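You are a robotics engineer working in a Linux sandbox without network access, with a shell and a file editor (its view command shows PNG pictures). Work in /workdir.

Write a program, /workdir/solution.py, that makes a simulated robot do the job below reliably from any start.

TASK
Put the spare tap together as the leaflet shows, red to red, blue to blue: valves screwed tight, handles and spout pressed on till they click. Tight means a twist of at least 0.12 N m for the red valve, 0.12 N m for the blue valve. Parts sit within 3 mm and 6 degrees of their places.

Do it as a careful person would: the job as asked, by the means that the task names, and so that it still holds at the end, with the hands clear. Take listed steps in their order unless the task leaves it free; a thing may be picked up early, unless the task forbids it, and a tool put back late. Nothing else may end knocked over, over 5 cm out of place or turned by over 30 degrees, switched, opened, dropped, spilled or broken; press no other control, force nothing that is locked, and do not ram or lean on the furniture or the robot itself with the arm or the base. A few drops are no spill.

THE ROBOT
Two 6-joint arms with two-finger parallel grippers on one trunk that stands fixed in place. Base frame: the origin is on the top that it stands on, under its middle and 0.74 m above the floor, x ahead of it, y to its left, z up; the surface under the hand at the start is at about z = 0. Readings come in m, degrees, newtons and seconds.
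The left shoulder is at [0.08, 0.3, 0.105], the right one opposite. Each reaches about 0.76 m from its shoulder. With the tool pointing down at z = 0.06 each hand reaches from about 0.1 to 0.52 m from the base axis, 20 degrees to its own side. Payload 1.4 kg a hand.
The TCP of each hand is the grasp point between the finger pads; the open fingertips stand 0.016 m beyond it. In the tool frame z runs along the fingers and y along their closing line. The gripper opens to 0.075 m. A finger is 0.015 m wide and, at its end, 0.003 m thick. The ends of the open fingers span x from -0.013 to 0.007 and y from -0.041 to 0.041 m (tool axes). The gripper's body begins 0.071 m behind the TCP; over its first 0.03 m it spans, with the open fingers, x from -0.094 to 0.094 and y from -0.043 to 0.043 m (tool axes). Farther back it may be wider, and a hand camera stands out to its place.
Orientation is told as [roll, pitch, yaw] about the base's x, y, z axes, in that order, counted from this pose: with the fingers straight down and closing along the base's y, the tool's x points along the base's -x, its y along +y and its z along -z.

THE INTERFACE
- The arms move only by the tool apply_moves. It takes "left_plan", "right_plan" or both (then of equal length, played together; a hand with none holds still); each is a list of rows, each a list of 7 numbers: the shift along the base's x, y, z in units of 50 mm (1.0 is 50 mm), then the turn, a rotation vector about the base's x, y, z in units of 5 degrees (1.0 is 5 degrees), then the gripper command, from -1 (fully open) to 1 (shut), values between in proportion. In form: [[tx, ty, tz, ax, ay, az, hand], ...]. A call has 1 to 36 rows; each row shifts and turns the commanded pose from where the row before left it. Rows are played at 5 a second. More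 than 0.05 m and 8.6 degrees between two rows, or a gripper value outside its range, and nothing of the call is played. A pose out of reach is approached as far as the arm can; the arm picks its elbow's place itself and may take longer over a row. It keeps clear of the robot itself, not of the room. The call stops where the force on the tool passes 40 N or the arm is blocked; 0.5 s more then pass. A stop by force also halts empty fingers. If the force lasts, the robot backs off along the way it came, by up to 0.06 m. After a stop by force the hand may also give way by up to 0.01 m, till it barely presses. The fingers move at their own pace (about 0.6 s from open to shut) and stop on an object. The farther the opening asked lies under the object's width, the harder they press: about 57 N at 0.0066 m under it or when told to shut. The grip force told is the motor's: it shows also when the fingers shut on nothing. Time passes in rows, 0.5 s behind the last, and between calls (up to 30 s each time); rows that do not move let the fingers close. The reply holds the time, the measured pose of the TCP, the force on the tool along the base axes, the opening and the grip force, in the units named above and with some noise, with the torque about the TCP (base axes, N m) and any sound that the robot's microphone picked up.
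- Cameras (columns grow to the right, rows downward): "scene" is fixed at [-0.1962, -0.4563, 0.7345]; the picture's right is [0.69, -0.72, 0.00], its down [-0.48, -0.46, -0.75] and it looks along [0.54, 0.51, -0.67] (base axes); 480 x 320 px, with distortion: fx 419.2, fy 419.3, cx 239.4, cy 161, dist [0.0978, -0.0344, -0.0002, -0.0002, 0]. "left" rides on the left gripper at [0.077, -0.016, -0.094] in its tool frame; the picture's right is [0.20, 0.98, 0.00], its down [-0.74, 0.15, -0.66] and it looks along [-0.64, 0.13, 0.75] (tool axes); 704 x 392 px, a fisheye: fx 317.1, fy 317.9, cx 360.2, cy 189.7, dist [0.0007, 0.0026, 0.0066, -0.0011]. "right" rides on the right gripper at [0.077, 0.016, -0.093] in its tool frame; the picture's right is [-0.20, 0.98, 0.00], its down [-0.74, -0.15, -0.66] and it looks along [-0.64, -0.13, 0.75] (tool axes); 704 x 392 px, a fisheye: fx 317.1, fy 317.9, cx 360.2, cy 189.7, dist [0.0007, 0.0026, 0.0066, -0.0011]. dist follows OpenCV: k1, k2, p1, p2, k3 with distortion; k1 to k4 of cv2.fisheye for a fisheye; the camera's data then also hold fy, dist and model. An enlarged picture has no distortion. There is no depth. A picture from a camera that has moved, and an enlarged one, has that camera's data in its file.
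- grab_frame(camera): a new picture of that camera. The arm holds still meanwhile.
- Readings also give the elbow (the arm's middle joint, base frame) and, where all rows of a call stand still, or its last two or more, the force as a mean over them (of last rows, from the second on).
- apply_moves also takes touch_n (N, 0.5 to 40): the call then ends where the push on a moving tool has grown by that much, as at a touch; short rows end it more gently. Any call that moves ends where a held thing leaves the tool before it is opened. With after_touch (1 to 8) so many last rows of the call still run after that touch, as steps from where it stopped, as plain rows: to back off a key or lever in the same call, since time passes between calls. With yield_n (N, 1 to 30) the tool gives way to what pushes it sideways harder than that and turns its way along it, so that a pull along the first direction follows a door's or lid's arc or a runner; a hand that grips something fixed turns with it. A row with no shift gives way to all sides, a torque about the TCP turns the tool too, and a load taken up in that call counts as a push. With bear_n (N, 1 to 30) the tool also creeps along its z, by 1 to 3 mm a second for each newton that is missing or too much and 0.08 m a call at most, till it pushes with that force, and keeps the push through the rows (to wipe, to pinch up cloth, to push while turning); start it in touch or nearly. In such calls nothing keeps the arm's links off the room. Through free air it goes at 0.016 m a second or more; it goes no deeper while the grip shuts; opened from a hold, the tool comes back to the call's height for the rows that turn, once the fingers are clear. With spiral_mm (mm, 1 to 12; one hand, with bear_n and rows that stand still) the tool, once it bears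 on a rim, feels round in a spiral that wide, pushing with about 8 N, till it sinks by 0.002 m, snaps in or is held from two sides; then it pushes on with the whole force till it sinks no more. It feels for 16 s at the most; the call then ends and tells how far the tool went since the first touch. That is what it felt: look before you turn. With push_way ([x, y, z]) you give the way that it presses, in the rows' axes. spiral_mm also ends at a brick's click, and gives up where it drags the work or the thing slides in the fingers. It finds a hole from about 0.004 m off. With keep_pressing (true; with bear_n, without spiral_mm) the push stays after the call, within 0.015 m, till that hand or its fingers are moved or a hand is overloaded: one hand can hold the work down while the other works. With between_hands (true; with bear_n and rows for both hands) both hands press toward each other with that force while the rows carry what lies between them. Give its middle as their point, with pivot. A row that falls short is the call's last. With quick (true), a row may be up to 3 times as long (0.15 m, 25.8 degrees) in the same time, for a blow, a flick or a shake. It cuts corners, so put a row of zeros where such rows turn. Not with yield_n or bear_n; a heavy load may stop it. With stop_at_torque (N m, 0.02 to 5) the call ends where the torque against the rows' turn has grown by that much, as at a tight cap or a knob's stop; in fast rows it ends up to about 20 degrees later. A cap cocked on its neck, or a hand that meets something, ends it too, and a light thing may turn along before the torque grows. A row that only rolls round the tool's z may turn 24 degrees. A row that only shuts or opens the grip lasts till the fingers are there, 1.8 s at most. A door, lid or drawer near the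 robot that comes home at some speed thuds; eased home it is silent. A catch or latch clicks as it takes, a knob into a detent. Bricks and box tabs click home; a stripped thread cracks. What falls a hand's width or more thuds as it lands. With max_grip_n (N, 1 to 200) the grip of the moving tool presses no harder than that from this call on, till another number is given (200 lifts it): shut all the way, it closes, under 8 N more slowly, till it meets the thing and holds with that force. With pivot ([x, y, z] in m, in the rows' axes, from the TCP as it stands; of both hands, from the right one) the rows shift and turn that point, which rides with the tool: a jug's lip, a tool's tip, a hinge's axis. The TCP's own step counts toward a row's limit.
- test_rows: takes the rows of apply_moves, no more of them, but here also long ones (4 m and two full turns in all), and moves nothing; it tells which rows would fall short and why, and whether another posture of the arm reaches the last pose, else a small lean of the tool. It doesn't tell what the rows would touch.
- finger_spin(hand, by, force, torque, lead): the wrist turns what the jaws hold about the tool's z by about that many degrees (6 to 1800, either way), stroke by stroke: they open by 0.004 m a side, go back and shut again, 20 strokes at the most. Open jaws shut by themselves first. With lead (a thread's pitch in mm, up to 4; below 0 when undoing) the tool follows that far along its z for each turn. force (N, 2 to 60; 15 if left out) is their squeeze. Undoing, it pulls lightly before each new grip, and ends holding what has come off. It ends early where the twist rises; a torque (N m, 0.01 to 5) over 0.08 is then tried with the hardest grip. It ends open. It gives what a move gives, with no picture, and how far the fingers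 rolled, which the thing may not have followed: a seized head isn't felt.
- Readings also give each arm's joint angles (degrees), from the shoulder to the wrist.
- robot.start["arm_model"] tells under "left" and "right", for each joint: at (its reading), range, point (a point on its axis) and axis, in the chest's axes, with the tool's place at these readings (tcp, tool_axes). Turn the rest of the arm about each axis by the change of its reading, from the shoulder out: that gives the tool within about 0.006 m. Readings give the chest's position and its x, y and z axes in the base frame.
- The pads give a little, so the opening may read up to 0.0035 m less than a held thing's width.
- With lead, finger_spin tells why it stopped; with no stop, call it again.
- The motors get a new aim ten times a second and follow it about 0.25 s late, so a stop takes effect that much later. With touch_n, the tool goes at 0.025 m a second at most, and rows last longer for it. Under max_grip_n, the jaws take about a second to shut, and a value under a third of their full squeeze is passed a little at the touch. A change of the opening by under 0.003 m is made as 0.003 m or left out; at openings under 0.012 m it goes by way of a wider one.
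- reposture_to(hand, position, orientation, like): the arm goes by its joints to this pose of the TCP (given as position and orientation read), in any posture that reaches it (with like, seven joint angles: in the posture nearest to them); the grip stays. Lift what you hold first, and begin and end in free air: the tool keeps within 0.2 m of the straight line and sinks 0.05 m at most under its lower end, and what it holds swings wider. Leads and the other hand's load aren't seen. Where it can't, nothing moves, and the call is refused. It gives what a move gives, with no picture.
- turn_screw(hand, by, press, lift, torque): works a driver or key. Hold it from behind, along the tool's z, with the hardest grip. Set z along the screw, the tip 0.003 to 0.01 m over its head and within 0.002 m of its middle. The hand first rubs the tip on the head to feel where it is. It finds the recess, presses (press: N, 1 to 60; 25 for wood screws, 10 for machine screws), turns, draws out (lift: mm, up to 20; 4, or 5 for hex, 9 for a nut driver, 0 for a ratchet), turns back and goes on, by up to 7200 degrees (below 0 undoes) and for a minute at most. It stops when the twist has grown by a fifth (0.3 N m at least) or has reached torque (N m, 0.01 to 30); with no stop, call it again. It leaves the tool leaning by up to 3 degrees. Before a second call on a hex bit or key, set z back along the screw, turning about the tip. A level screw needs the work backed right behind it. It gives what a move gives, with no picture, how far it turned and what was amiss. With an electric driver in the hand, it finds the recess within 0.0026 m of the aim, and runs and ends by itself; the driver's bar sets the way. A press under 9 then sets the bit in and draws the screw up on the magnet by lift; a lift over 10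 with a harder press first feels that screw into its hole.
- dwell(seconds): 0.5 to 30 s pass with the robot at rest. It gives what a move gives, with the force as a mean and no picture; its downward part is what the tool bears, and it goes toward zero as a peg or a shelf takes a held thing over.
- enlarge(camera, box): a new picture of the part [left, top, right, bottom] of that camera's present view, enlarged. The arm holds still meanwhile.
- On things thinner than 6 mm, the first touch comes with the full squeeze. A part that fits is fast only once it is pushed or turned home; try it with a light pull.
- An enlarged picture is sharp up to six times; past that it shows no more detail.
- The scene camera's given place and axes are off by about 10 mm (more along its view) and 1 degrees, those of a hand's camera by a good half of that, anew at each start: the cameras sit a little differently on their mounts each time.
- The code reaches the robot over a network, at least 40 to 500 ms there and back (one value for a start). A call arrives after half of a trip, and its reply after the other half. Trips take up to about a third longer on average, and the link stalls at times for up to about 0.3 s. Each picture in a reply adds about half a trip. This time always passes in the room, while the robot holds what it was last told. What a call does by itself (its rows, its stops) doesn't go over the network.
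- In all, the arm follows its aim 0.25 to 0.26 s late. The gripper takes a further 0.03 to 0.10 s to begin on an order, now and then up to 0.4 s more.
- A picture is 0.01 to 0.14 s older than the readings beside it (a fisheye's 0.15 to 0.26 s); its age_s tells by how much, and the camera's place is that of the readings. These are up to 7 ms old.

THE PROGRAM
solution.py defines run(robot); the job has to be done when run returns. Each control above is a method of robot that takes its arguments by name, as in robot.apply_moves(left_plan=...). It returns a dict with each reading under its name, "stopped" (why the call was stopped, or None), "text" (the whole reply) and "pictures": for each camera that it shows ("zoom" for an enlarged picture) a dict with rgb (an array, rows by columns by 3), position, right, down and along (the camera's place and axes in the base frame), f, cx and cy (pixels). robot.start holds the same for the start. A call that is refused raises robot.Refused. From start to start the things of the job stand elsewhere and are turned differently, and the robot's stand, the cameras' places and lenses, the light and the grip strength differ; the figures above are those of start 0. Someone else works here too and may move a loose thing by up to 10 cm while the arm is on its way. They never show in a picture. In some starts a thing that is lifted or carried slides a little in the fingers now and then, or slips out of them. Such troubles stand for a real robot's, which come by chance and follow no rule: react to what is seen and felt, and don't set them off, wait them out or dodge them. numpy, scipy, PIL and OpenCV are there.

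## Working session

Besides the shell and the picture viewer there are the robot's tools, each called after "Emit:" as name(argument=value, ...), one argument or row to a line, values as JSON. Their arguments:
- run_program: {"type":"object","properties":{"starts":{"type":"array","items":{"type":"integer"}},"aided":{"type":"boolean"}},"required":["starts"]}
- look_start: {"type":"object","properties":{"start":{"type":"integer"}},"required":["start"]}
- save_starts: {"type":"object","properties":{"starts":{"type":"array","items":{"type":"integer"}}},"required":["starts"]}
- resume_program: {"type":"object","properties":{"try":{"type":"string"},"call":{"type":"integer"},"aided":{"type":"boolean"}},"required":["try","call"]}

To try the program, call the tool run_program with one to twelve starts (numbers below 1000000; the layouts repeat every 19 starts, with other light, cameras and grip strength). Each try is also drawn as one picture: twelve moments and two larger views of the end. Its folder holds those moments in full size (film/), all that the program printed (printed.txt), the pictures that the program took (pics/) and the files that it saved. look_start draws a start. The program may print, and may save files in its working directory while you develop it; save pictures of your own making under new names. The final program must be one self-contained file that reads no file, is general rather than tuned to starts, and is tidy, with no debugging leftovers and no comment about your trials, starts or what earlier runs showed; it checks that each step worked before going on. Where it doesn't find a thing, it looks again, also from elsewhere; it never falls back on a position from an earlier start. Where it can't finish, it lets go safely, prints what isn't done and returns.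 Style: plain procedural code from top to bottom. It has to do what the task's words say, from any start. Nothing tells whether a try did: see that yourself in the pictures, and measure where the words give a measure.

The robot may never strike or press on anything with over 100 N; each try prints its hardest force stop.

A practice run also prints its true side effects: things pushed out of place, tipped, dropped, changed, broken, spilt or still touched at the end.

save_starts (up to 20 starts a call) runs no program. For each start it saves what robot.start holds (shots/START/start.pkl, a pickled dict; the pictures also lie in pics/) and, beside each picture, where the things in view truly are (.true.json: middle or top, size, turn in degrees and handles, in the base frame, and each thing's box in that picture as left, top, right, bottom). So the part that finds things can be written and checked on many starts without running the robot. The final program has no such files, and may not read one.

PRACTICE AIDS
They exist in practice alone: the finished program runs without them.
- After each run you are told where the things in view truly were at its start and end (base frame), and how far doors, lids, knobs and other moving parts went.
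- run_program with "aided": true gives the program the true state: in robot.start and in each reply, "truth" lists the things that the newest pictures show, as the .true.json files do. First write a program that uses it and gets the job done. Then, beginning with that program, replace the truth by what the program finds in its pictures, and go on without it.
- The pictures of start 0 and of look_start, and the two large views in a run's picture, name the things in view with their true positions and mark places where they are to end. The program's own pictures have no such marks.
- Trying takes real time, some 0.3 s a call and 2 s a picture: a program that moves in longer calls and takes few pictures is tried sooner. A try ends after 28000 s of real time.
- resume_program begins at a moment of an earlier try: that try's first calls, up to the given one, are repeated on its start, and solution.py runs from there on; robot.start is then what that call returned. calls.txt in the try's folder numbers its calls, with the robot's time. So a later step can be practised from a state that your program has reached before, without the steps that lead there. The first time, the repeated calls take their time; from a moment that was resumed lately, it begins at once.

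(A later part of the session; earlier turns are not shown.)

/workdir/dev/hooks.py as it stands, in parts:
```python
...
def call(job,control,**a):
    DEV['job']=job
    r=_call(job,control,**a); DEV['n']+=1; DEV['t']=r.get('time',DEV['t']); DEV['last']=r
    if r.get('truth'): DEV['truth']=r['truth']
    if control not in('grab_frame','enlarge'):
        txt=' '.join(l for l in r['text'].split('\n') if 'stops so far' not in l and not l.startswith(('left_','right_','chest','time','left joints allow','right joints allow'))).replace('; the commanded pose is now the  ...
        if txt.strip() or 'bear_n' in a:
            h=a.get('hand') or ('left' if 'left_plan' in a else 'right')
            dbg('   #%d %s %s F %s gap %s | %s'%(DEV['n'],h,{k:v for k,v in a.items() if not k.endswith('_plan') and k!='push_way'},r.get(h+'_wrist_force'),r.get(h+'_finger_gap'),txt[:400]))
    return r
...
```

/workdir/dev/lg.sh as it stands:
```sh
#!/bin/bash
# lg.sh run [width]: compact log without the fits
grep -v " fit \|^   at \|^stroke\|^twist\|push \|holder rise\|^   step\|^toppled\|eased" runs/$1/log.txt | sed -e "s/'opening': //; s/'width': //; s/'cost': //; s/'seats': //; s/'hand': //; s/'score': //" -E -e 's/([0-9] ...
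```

Emit:
run_program(
  starts=[42,43,44,45,46,47],
)

```text
start 42: the program ran to its end; ended at 1110 s after 520 calls; force stops 0; side effects: none; picture: runs/045_start42/film.png
truly, at the start (base frame, m): valve shroud middle [0.385, 0.437, 0.014], turned -57.0 degrees; valve shroud middle [0.426, 0.365, 0.014], turned 159.0 degrees; red valve middle [0.434, 0.037, 0.013], turned 160.0 degrees; red cross handle middle [0.2, 0.346, 0.014], turned -91.0 degrees; blue valve middle [0.352, 0.108, 0.013], turned -168.0 degrees; blue cross handle middle [0.303, 0.326, 0.014], turned -104.0 degrees; swan spout middle [0.316, -0.108, 0.089], turned -65.0 degrees; valve holder middle [0.397, -0.148, 0.014], turned -61.0 degrees; tap leaflet middle [0.606, 0.065, 0.133], turned -91.0 degrees; filter spout middle [0.387, 0.598, 0.085], turned -30.0 degrees; hose connector middle [0.32, 0.63, 0.036], turned -90.0 degrees; spout holder middle [0.36, 0.63, 0.013], turned -90.0 degrees; flow knob middle [0.23, 0.63, 0.011], turned -90.0 degrees; filter housing middle [0.425, 0.735, 0.051], turned -90.0 degrees; filter housing middle [0.33, 0.735, 0.051], turned -90.0 degrees
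truly, at the end (base frame, m): valve shroud middle [0.29, 0.053, 0.09], turned -117.0 degrees; valve shroud middle [0.29, 0.208, 0.09], turned 159.0 degrees; red cross handle middle [0.29, 0.208, 0.12], turned -90.0 degrees; blue cross handle middle [0.29, 0.052, 0.12], turned 90.0 degrees; swan spout middle [0.241, 0.129, 0.145], turned -89.0 degrees; filter spout middle [0.387, 0.598, 0.085], turned -30.0 degrees; hose connector middle [0.32, 0.63, 0.036], turned -90.0 degrees; flow knob middle [0.23, 0.63, 0.011], turned -90.0 degrees; spout holder middle [0.36, 0.63, 0.013], turned -90.0 degrees; valve holder middle [0.396, -0.148, 0.014], turned -61.0 degrees; filter housing middle [0.235, 0.735, 0.051], turned -90.0 degrees; filter housing middle [0.33, 0.735, 0.051], turned -90.0 degrees; filter housing middle [0.425, 0.735, 0.051], turned -90.0 degrees
#520 DONE 7

start 43: the program ran to its end; ended at 1002 s after 481 calls; force stops 0; side effects: none; picture: runs/045_start43/film.png
truly, at the start (base frame, m): valve shroud middle [0.336, 0.282, 0.014], turned -16.0 degrees; valve shroud middle [0.172, 0.022, 0.014], turned -85.0 degrees; red valve middle [0.442, -0.315, 0.013], turned 172.0 degrees; red cross handle middle [0.419, 0.223, 0.014], turned -49.0 degrees; blue valve middle [0.27, -0.12, 0.013], turned -57.0 degrees; blue cross handle middle [0.43, 0.084, 0.014], turned -32.0 degrees; swan spout middle [0.218, -0.215, 0.089], turned -87.0 degrees; valve holder middle [0.279, -0.282, 0.014], turned -82.0 degrees; filter spout middle [0.387, 0.498, 0.085], turned -30.0 degrees; hose connector middle [0.32, 0.53, 0.036], turned -90.0 degrees; spout holder middle [0.36, 0.53, 0.013], turned -90.0 degrees; tap leaflet middle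 [0.601, 0.113, 0.133], turned -92.0 degrees; flow knob middle [0.23, 0.53, 0.011], turned -90.0 degrees; filter housing middle [0.425, 0.635, 0.051], turned -90.0 degrees; filter housing middle [0.33, 0.635, 0.051], turned -90.0 degrees; filter housing middle [0.235, 0.635, 0.051], turned -90.0 degrees
truly, at the end (base frame, m): valve shroud middle [0.29, -0.049, 0.09], turned 44.0 degrees; valve shroud middle [0.29, 0.109, 0.09], turned -55.0 degrees; red cross handle middle [0.29, 0.108, 0.12], turned -179.0 degrees; blue cross handle middle [0.29, -0.048, 0.12], turned 0.0 degrees; swan spout middle [0.241, 0.03, 0.145], turned -90.0 degrees; filter spout middle [0.387, 0.498, 0.085], turned -30.0 degrees; hose connector middle [0.32, 0.53, 0.036], turned -90.0 degrees; valve holder middle [0.28, -0.283, 0.014], turned -82.0 degrees; flow knob middle [0.23, 0.53, 0.011], turned -90.0 degrees; filter housing middle [0.235, 0.635, 0.051], turned -90.0 degrees; spout holder middle [0.36, 0.53, 0.013], turned -90.0 degrees; filter housing middle [0.33, 0.635, 0.051], turned -90.0 degrees; filter housing middle [0.425, 0.635, 0.051], turned -90.0 degrees
#481 DONE 7

start 44: the program ran to its end; ended at 2298 s after 1121 calls; force stops 3, the hardest at 50 N; side effects: none; picture: runs/045_start44/film.png
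truly, at the start (base frame, m): valve shroud middle [0.263, 0.348, 0.014], turned -27.0 degrees; red valve middle [0.16, -0.214, 0.013], turned 73.0 degrees; red cross handle middle [0.343, 0.241, 0.014], turned 26.0 degrees; blue valve middle [0.399, -0.21, 0.013], turned 164.0 degrees; blue cross handle middle [0.353, 0.114, 0.014], turned 30.0 degrees; swan spout middle [0.175, -0.112, 0.089], turned -101.0 degrees; valve holder middle [0.217, -0.191, 0.014], turned -97.0 degrees; tap leaflet middle [0.564, 0.097, 0.133], turned -90.0 degrees; filter spout middle [0.337, 0.598, 0.085], turned -30.0 degrees; spout holder middle [0.31, 0.63, 0.013], turned -90.0 degrees; flow knob middle [0.18, 0.63, 0.011], turned -90.0 degrees; filter housing middle [0.375, 0.735, 0.051], turned -90.0 degrees
truly, at the end (base frame, m): valve shroud middle [0.24, 0.207, 0.09], turned -54.0 degrees; valve shroud middle [0.24, 0.052, 0.09], turned -38.0 degrees; red cross handle middle [0.24, 0.208, 0.12], turned 1.0 degrees; blue cross handle middle [0.24, 0.052, 0.12], turned -90.0 degrees; swan spout middle [0.232, 0.035, 0.037], turned -139.0 degrees; filter spout middle [0.337, 0.598, 0.085], turned -30.0 degrees; hose connector middle [0.27, 0.63, 0.036], turned -90.0 degrees; spout holder middle [0.31, 0.63, 0.013], turned -90.0 degrees; flow knob middle [0.18, 0.63, 0.011], turned -90.0 degrees; filter housing middle [0.28, 0.735, 0.051], turned -90.0 degrees; filter housing middle [0.185, 0.735, 0.051], turned -90.0 degrees; filter housing middle [0.375, 0.735, 0.051], turned -90.0 degrees; valve holder middle [0.232, -0.053, 0.042], turned -161.0 degrees
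#35 red valve: the right hand met something
#44 red valve: the left arm didn't get where it should
#58 red valve: the left hand met something
#63 red valve: no camera gets near enough
#174 blue valve: the blue valve isn't where it was
#182 blue valve: the blue valve isn't where it was
#233 blue valve: the right hand met something
#295 blue valve: the blue valve sits awry in the fingers
#302 blue valve: the blue valve sits awry in the fingers
#309 blue valve: the blue valve sits awry in the fingers
#310 blue valve: the blue valve doesn't go onto its place
#344 blue valve: the blue valve sits awry in the fingers
#352 blue valve: the blue valve sits awry in the fingers
#359 blue valve: the blue valve sits awry in the fingers
#360 blue valve: the blue valve doesn't go onto its place
#397 blue valve: the blue valve sits awry in the fingers
#405 blue valve: the blue valve sits awry in the fingers
#415 blue valve: the blue valve sits awry in the fingers
#416 blue valve: the blue valve doesn't go onto its place
#454 blue valve: the blue valve sits awry in the fingers
#463 blue valve: the blue valve sits awry in the fingers
#471 blue valve: the blue valve sits awry in the fingers
#472 blue valve: the blue valve doesn't go onto its place
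#508 blue valve: the blue valve sits awry in the fingers
#518 blue valve: the blue valve sits awry in the fingers
#528 blue valve: the blue valve sits awry in the fingers
#529 blue valve: the blue valve doesn't go onto its place
#564 blue valve: the blue valve sits awry in the fingers
#573 blue valve: the blue valve sits awry in the fingers
#583 blue valve: the blue valve sits awry in the fingers
#584 blue valve: the blue valve doesn't go onto its place
#617 blue valve: the blue valve sits awry in the fingers
#626 blue valve: the blue valve sits awry in the fingers
#634 blue valve: the blue valve sits awry in the fingers
#635 blue valve: the blue valve doesn't go onto its place
#924 spout: the spout isn't where it was
#935 spout: the right arm didn't get where it should
#951 spout: the spout isn't where it was
#976 spout: the spout isn't where it was
#997 spout: the left hand met something
#1009 spout: the right hand met something
#1018 spout: no hand can get at the spout
#1031 spout: the spout isn't where it was
#1055 spout: the spout isn't where it was
#1082 spout: the left hand met something
#1107 spout: the spout isn't where it was
#1120 spout: no hand can get at the spout
#1120 NOT DONE spout
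#1121 DONE 6

start 45: the program ran to its end; ended at 1412 s after 655 calls; force stops 0; side effects: none; picture: runs/045_start45/film.png
truly, at the start (base frame, m): valve shroud middle [0.154, 0.21, 0.014], turned -95.0 degrees; valve shroud middle [0.222, 0.313, 0.014], turned 171.0 degrees; red valve middle [0.229, -0.169, 0.013], turned -93.0 degrees; red cross handle middle [0.564, 0.314, 0.014], turned 150.0 degrees; blue valve middle [0.209, -0.047, 0.011], turned 172.0 degrees; blue cross handle middle [0.383, -0.042, 0.014], turned 135.0 degrees; swan spout middle [0.368, -0.153, 0.089], turned -97.0 degrees; valve holder middle [0.415, -0.23, 0.014], turned -93.0 degrees; filter spout middle [0.387, 0.448, 0.085], turned -30.0 degrees; spout holder middle [0.36, 0.48, 0.013], turned -90.0 degrees; hose connector middle [0.32, 0.48, 0.036], turned -90.0 degrees; flow knob middle [0.23, 0.48, 0.011], turned -90.0 degrees; filter housing middle [0.425, 0.585, 0.051], turned -90.0 degrees; filter housing middle [0.33, 0.585, 0.051], turned -90.0 degrees; tap leaflet middle [0.583, -0.019, 0.133], turned -92.0 degrees; filter housing middle [0.235, 0.585, 0.051], turned -90.0 degrees
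truly, at the end (base frame, m): valve shroud middle [0.29, -0.097, 0.09], turned 82.0 degrees; valve shroud middle [0.29, 0.059, 0.09], turned 157.0 degrees; red cross handle middle [0.29, 0.058, 0.12], turned 90.0 degrees; blue cross handle middle [0.29, -0.098, 0.12], turned 180.0 degrees; swan spout middle [0.241, -0.02, 0.145], turned -90.0 degrees; filter spout middle [0.387, 0.448, 0.085], turned -30.0 degrees; hose connector middle [0.32, 0.48, 0.036], turned -90.0 degrees; flow knob middle [0.23, 0.48, 0.011], turned -90.0 degrees; filter housing middle [0.235, 0.585, 0.051], turned -90.0 degrees; filter housing middle [0.33, 0.585, 0.051], turned -90.0 degrees; spout holder middle [0.36, 0.48, 0.013], turned -90.0 degrees; filter housing middle [0.425, 0.585, 0.051], turned -90.0 degrees; valve holder middle [0.416, -0.23, 0.014], turned -94.0 degrees
#458 spout: the spout sits awry in the fingers
#655 DONE 7

start 46: the program ran to its end; ended at 1050 s after 510 calls; force stops 0; side effects: none; picture: runs/045_start46/film.png
truly, at the start (base frame, m): valve shroud middle [0.396, -0.043, 0.014], turned 158.0 degrees; valve shroud middle [0.397, 0.107, 0.014], turned 74.0 degrees; red valve middle [0.367, -0.193, 0.013], turned -130.0 degrees; red cross handle middle [0.112, 0.112, 0.014], turned 128.0 degrees; blue valve middle [0.435, -0.228, 0.013], turned 168.0 degrees; blue cross handle middle [0.206, -0.002, 0.014], turned -107.0 degrees; swan spout middle [0.263, -0.351, 0.089], turned -80.0 degrees; filter spout middle [0.387, 0.348, 0.085], turned -30.0 degrees; valve holder middle [0.331, -0.41, 0.014], turned -76.0 degrees; hose connector middle [0.32, 0.38, 0.036], turned -90.0 degrees; spout holder middle [0.36, 0.38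, 0.013], turned -90.0 degrees; flow knob middle [0.23, 0.38, 0.011], turned -90.0 degrees; tap leaflet middle [0.6, -0.105, 0.133], turned -88.0 degrees; filter housing middle [0.425, 0.485, 0.051], turned -90.0 degrees; filter housing middle [0.33, 0.485, 0.051], turned -90.0 degrees; filter housing middle [0.235, 0.485, 0.051], turned -90.0 degrees
truly, at the end (base frame, m): valve shroud middle [0.29, -0.042, 0.09], turned 171.0 degrees; valve shroud middle [0.289, -0.198, 0.09], turned 44.0 degrees; red cross handle middle [0.29, -0.042, 0.12], turned 89.0 degrees; blue cross handle middle [0.29, -0.198, 0.12], turned 180.0 degrees; swan spout middle [0.241, -0.12, 0.145], turned -90.0 degrees; valve holder middle [0.33, -0.41, 0.014], turned -76.0 degrees; spout holder middle [0.36, 0.38, 0.013], turned -90.0 degrees
#254 red shroud: the red shroud isn't where it was
#510 DONE 7

start 47: the program ran to its end; ended at 938 s after 470 calls; force stops 0; side effects: none; picture: runs/045_start47/film.png
truly, at the start (base frame, m): valve shroud middle [0.127, 0.172, 0.014], turned -59.0 degrees; valve shroud middle [0.24, 0.461, 0.014], turned -158.0 degrees; red valve middle [0.399, 0.042, 0.013], turned 109.0 degrees; red cross handle middle [0.37, 0.281, 0.014], turned -6.0 degrees; blue valve middle [0.339, -0.241, 0.013], turned 152.0 degrees; blue cross handle middle [0.364, 0.174, 0.014], turned 99.0 degrees; swan spout middle [0.148, -0.049, 0.089], turned -65.0 degrees; tap leaflet middle [0.548, 0.18, 0.133], turned -90.0 degrees; valve holder middle [0.228, -0.088, 0.014], turned -61.0 degrees; filter spout middle [0.337, 0.648, 0.085], turned -30.0 degrees; spout holder middle [0.31, 0.68, 0.013], turned -90.0 degrees; hose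 connector middle [0.27, 0.68, 0.036], turned -90.0 degrees
truly, at the end (base frame, m): valve shroud middle [0.241, 0.257, 0.09], turned -61.0 degrees; valve shroud middle [0.239, 0.102, 0.09], turned 97.0 degrees; red cross handle middle [0.24, 0.258, 0.12], turned 1.0 degrees; blue cross handle middle [0.24, 0.102, 0.12], turned 1.0 degrees; swan spout middle [0.191, 0.18, 0.145], turned -89.0 degrees; filter spout middle [0.337, 0.648, 0.085], turned -30.0 degrees; hose connector middle [0.27, 0.68, 0.036], turned -90.0 degrees; tap leaflet middle [0.548, 0.18, 0.133], turned -90.0 degrees; spout holder middle [0.31, 0.68, 0.013], turned -90.0 degrees; flow knob middle [0.18, 0.68, 0.011], turned -90.0 degrees; valve holder middle [0.228, -0.089, 0.014], turned -61.0 degrees
#266 blue shroud: the blue shroud isn't where it was
#470 DONE 7
```

```bash
cd /workdir; dev/lg.sh 045_start44 210 | grep -v "^miss" | awk '/#636|mark on_blue_valve/{exit} {print}' | sed -e 's/; the commanded pose is now the measured one//' | head -48
```

```text
holder flat/toppled 0.83 0.0
{'spout': array([ 224., -117., 29.]), 'red valve': array([ 159., -242., 15.]), 'blue valve': array([ 433., -217., 15.]), 'red handle': array([332., 249., -0.]), 'blue handle': array([346., 122., 0.]), 'red shro
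== mark red_valve call 19 t 20.6
red valve {0.02, 0.01, 2.02, False, -2.44, 'right', 'to_seat': False} [-1. 0. -0.] [ 0.36 -0.25 0.02]
!! red valve: the right hand met something
red valve {0.07, 0.06, 0.74, False, -2.31, 'left', 'to_seat': False} [-0. -0.99 0.1 ] [ 0.29 -0.02 0.02]
 #42 left {} F [1.2, -0.7, 1.0] gap 0.07 | left hand out of reach, approached as far as the arm can: row 34 (row 34: the arm would meet the other arm; short by 0.00 m and 2.0 degrees)
 #43 left {} F [0.6, 0.4, 0.3] gap 0.07 | left hand out of reach, approached as far as the arm can: row 1 (row 1: the arm would meet the other arm; short by 0.00 m and 2.0 degrees)
travel missed [-80.74 52.6 36.72 80.32 -6.35 102.29] [-84.33 56.94 34.18 83.03 -0.55 114. ] [array([ 57.88, -38.14, 102.82, 82.38, -23.64, -111.23]), array([-12.19, -2.76, 82.03, 83. , -26.33, -28.27]), array([
 #44 left {} F [-0.2, 0.0, 0.4] gap 0.07 | left hand out of reach, approached as far as the arm can: row 1 (row 1: the arm would meet the other arm; short by 0.00 m and 2.0 degrees)
travel missed [-80.74 52.61 36.67 80.36 -6.35 102.29] [-84.33 56.94 34.18 83.03 -0.55 114. ] [array([-80.74, 52.6 , 36.72, 80.32, -6.35, 102.29]), array([-81.63, 54.06, 36.01, 81.48, -4.41, 105.63]), array([-82
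!! red valve: the left arm didn't get where it should
holder flat/toppled 0.6 0.0
red valve {0.04, 0.02, 0.02, True, 1.39, 'left', 'to_seat': True} [ 0.82 0. -0.57] [0.23 0.21 0.06]
 #56 left {} F [0.5, 1.9, 0.7] gap 0.04 | stopped in row 5 (left hand): the force on the tool passed its limit at 40 N (the readings are from after the stop)
!! red valve: the left hand met something
!! red valve: no camera gets near enough
likeliest red valve [0. 0. 0. 0. 0. 0. 0. 0. 0. 0. 0. 0.] [ 381.05 -116.37 12.43] [-0.99 0. -0.14]
red valve {0.04, 0.02, 0.02, True, 1.01, 'left', 'to_seat': True} [ 0.82 0. -0.57] [0.23 0.21 0.06]
gap 0.02 0.02 [1.3 0.1 1. ]
== mark over_red_valve call 89 t 244.1
== mark lined_red_valve call 101 t 255.2
 #102 left {'bear_n': 4} F [-2.2, -1.9, 1.9] gap 0.02 | 
== mark on_red_valve call 104 t 263.8
{2.22, 'left', 'span': 2.09, 'way': array([ 0. , 0. , -0.05])} [ 0. 0. -1.]
 #153 left {'stop_at_torque': 0.12} F [0.2, 1.3, 0.0] gap 0.02 | stopped in row 15 (left hand): the torque grew by the amount asked
seat red valve [-0.15 0.55 -0.17 -0.15 -1.29 -0. ]
== mark blue_valve call 164 t 397.2
blue valve {0.04, 0.02, 0.05, True, 1.58, 'right', 'to_seat': True} [ 0.87 0. -0.5 ] [0.24 0.06 0.06]
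!! blue valve: the blue valve isn't where it was
holder flat/toppled 0.23 0.0
blue valve {0.04, 0.02, 0.12, True, 1.27, 'right', 'to_seat': True} [ 0.91 0. -0.42] [0.24 0.06 0.06]
!! blue valve: the blue valve isn't where it was
holder flat/toppled 0.2 0.0
blue valve {0.04, 0.02, 0.00, False, 1.37, 'right', 'to_seat': False} [ 1. 0. -0.] [ 0.36 -0.31 0.02]
gap 0.02 0.02 [ 0.9 -1.4 2.6]
 #205 right {'bear_n': 2} F [0.2, 0.9, -0.1] gap 0.02 | 
put down [-2.74 0.36 0.06 0.32 0.12 -0.05]
blue valve {0.04, 0.02, 0.12, True, 1.83, 'right', 'to_seat': True} [-0.91 0. -0.42] [0.24 0.06 0.06]
gap 0.02 0.02 [-0.2 1.2 4.3]
== mark over_blue_valve call 230 t 542.4
 #233 right {} F [-1.3, -3.0, 5.1] gap 0.02 | stopped in row 5 (right hand): the force on the tool passed its limit at 50 N (the readings are from after the stop)
!! blue valve: the right hand met something
 #239 right {'bear_n': 2} F [0.1, -0.1, 4.6] gap 0.02 | 
put down [ 0.16 -0.13 0.15 0.27 0.11 0.02]
blue valve {0.04, 0.02, 0.00, False, 1.37, 'right', 'to_seat': False} [-0.87 0. 0.5 ] [ 0.36 -0.31 0.02]
gap 0.02 0.02 [-3.2 -0.5 14.9]
 #267 right {'bear_n': 2} F [0.4, 0.3, 0.0] gap 0.02 | 
```

View /workdir/runs/045_start44/film.png

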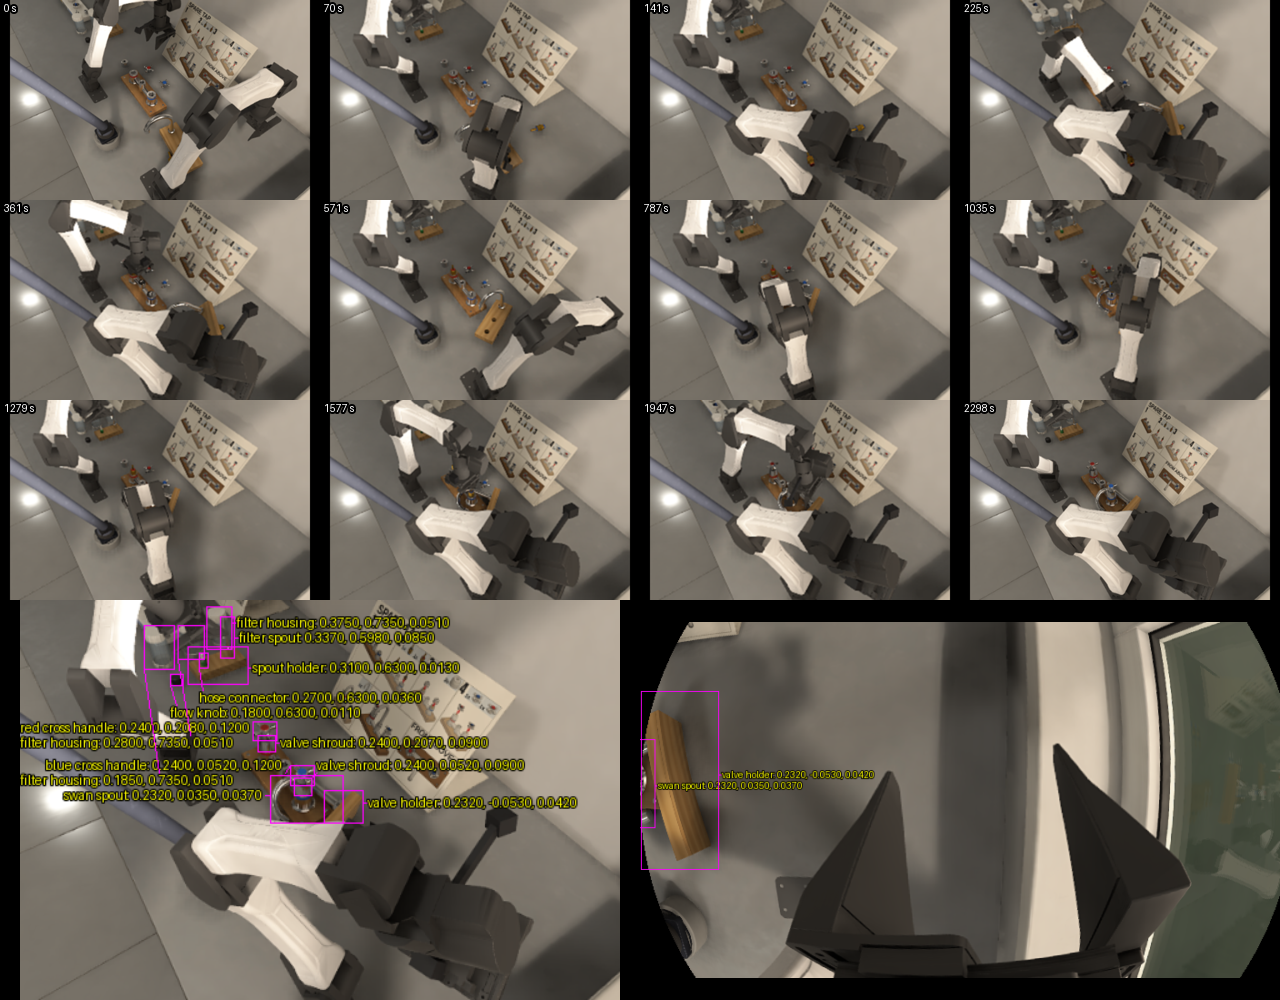

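```bash
cd /workdir; ls; wc -l src/*.py
```

```text
dev
pics
runs
shots
solution.py
src
start0
v
   156 src/a_geom.py
   113 src/b_models.py
    29 src/b_parts.py
   203 src/c_vision.py
   217 src/d_arm.py
   134 src/e_calib.py
   267 src/f_find.py
   443 src/g_plan.py
   234 src/h_act.py
   832 src/i_steps.py
    22 src/j_run.py
  2650 total
```

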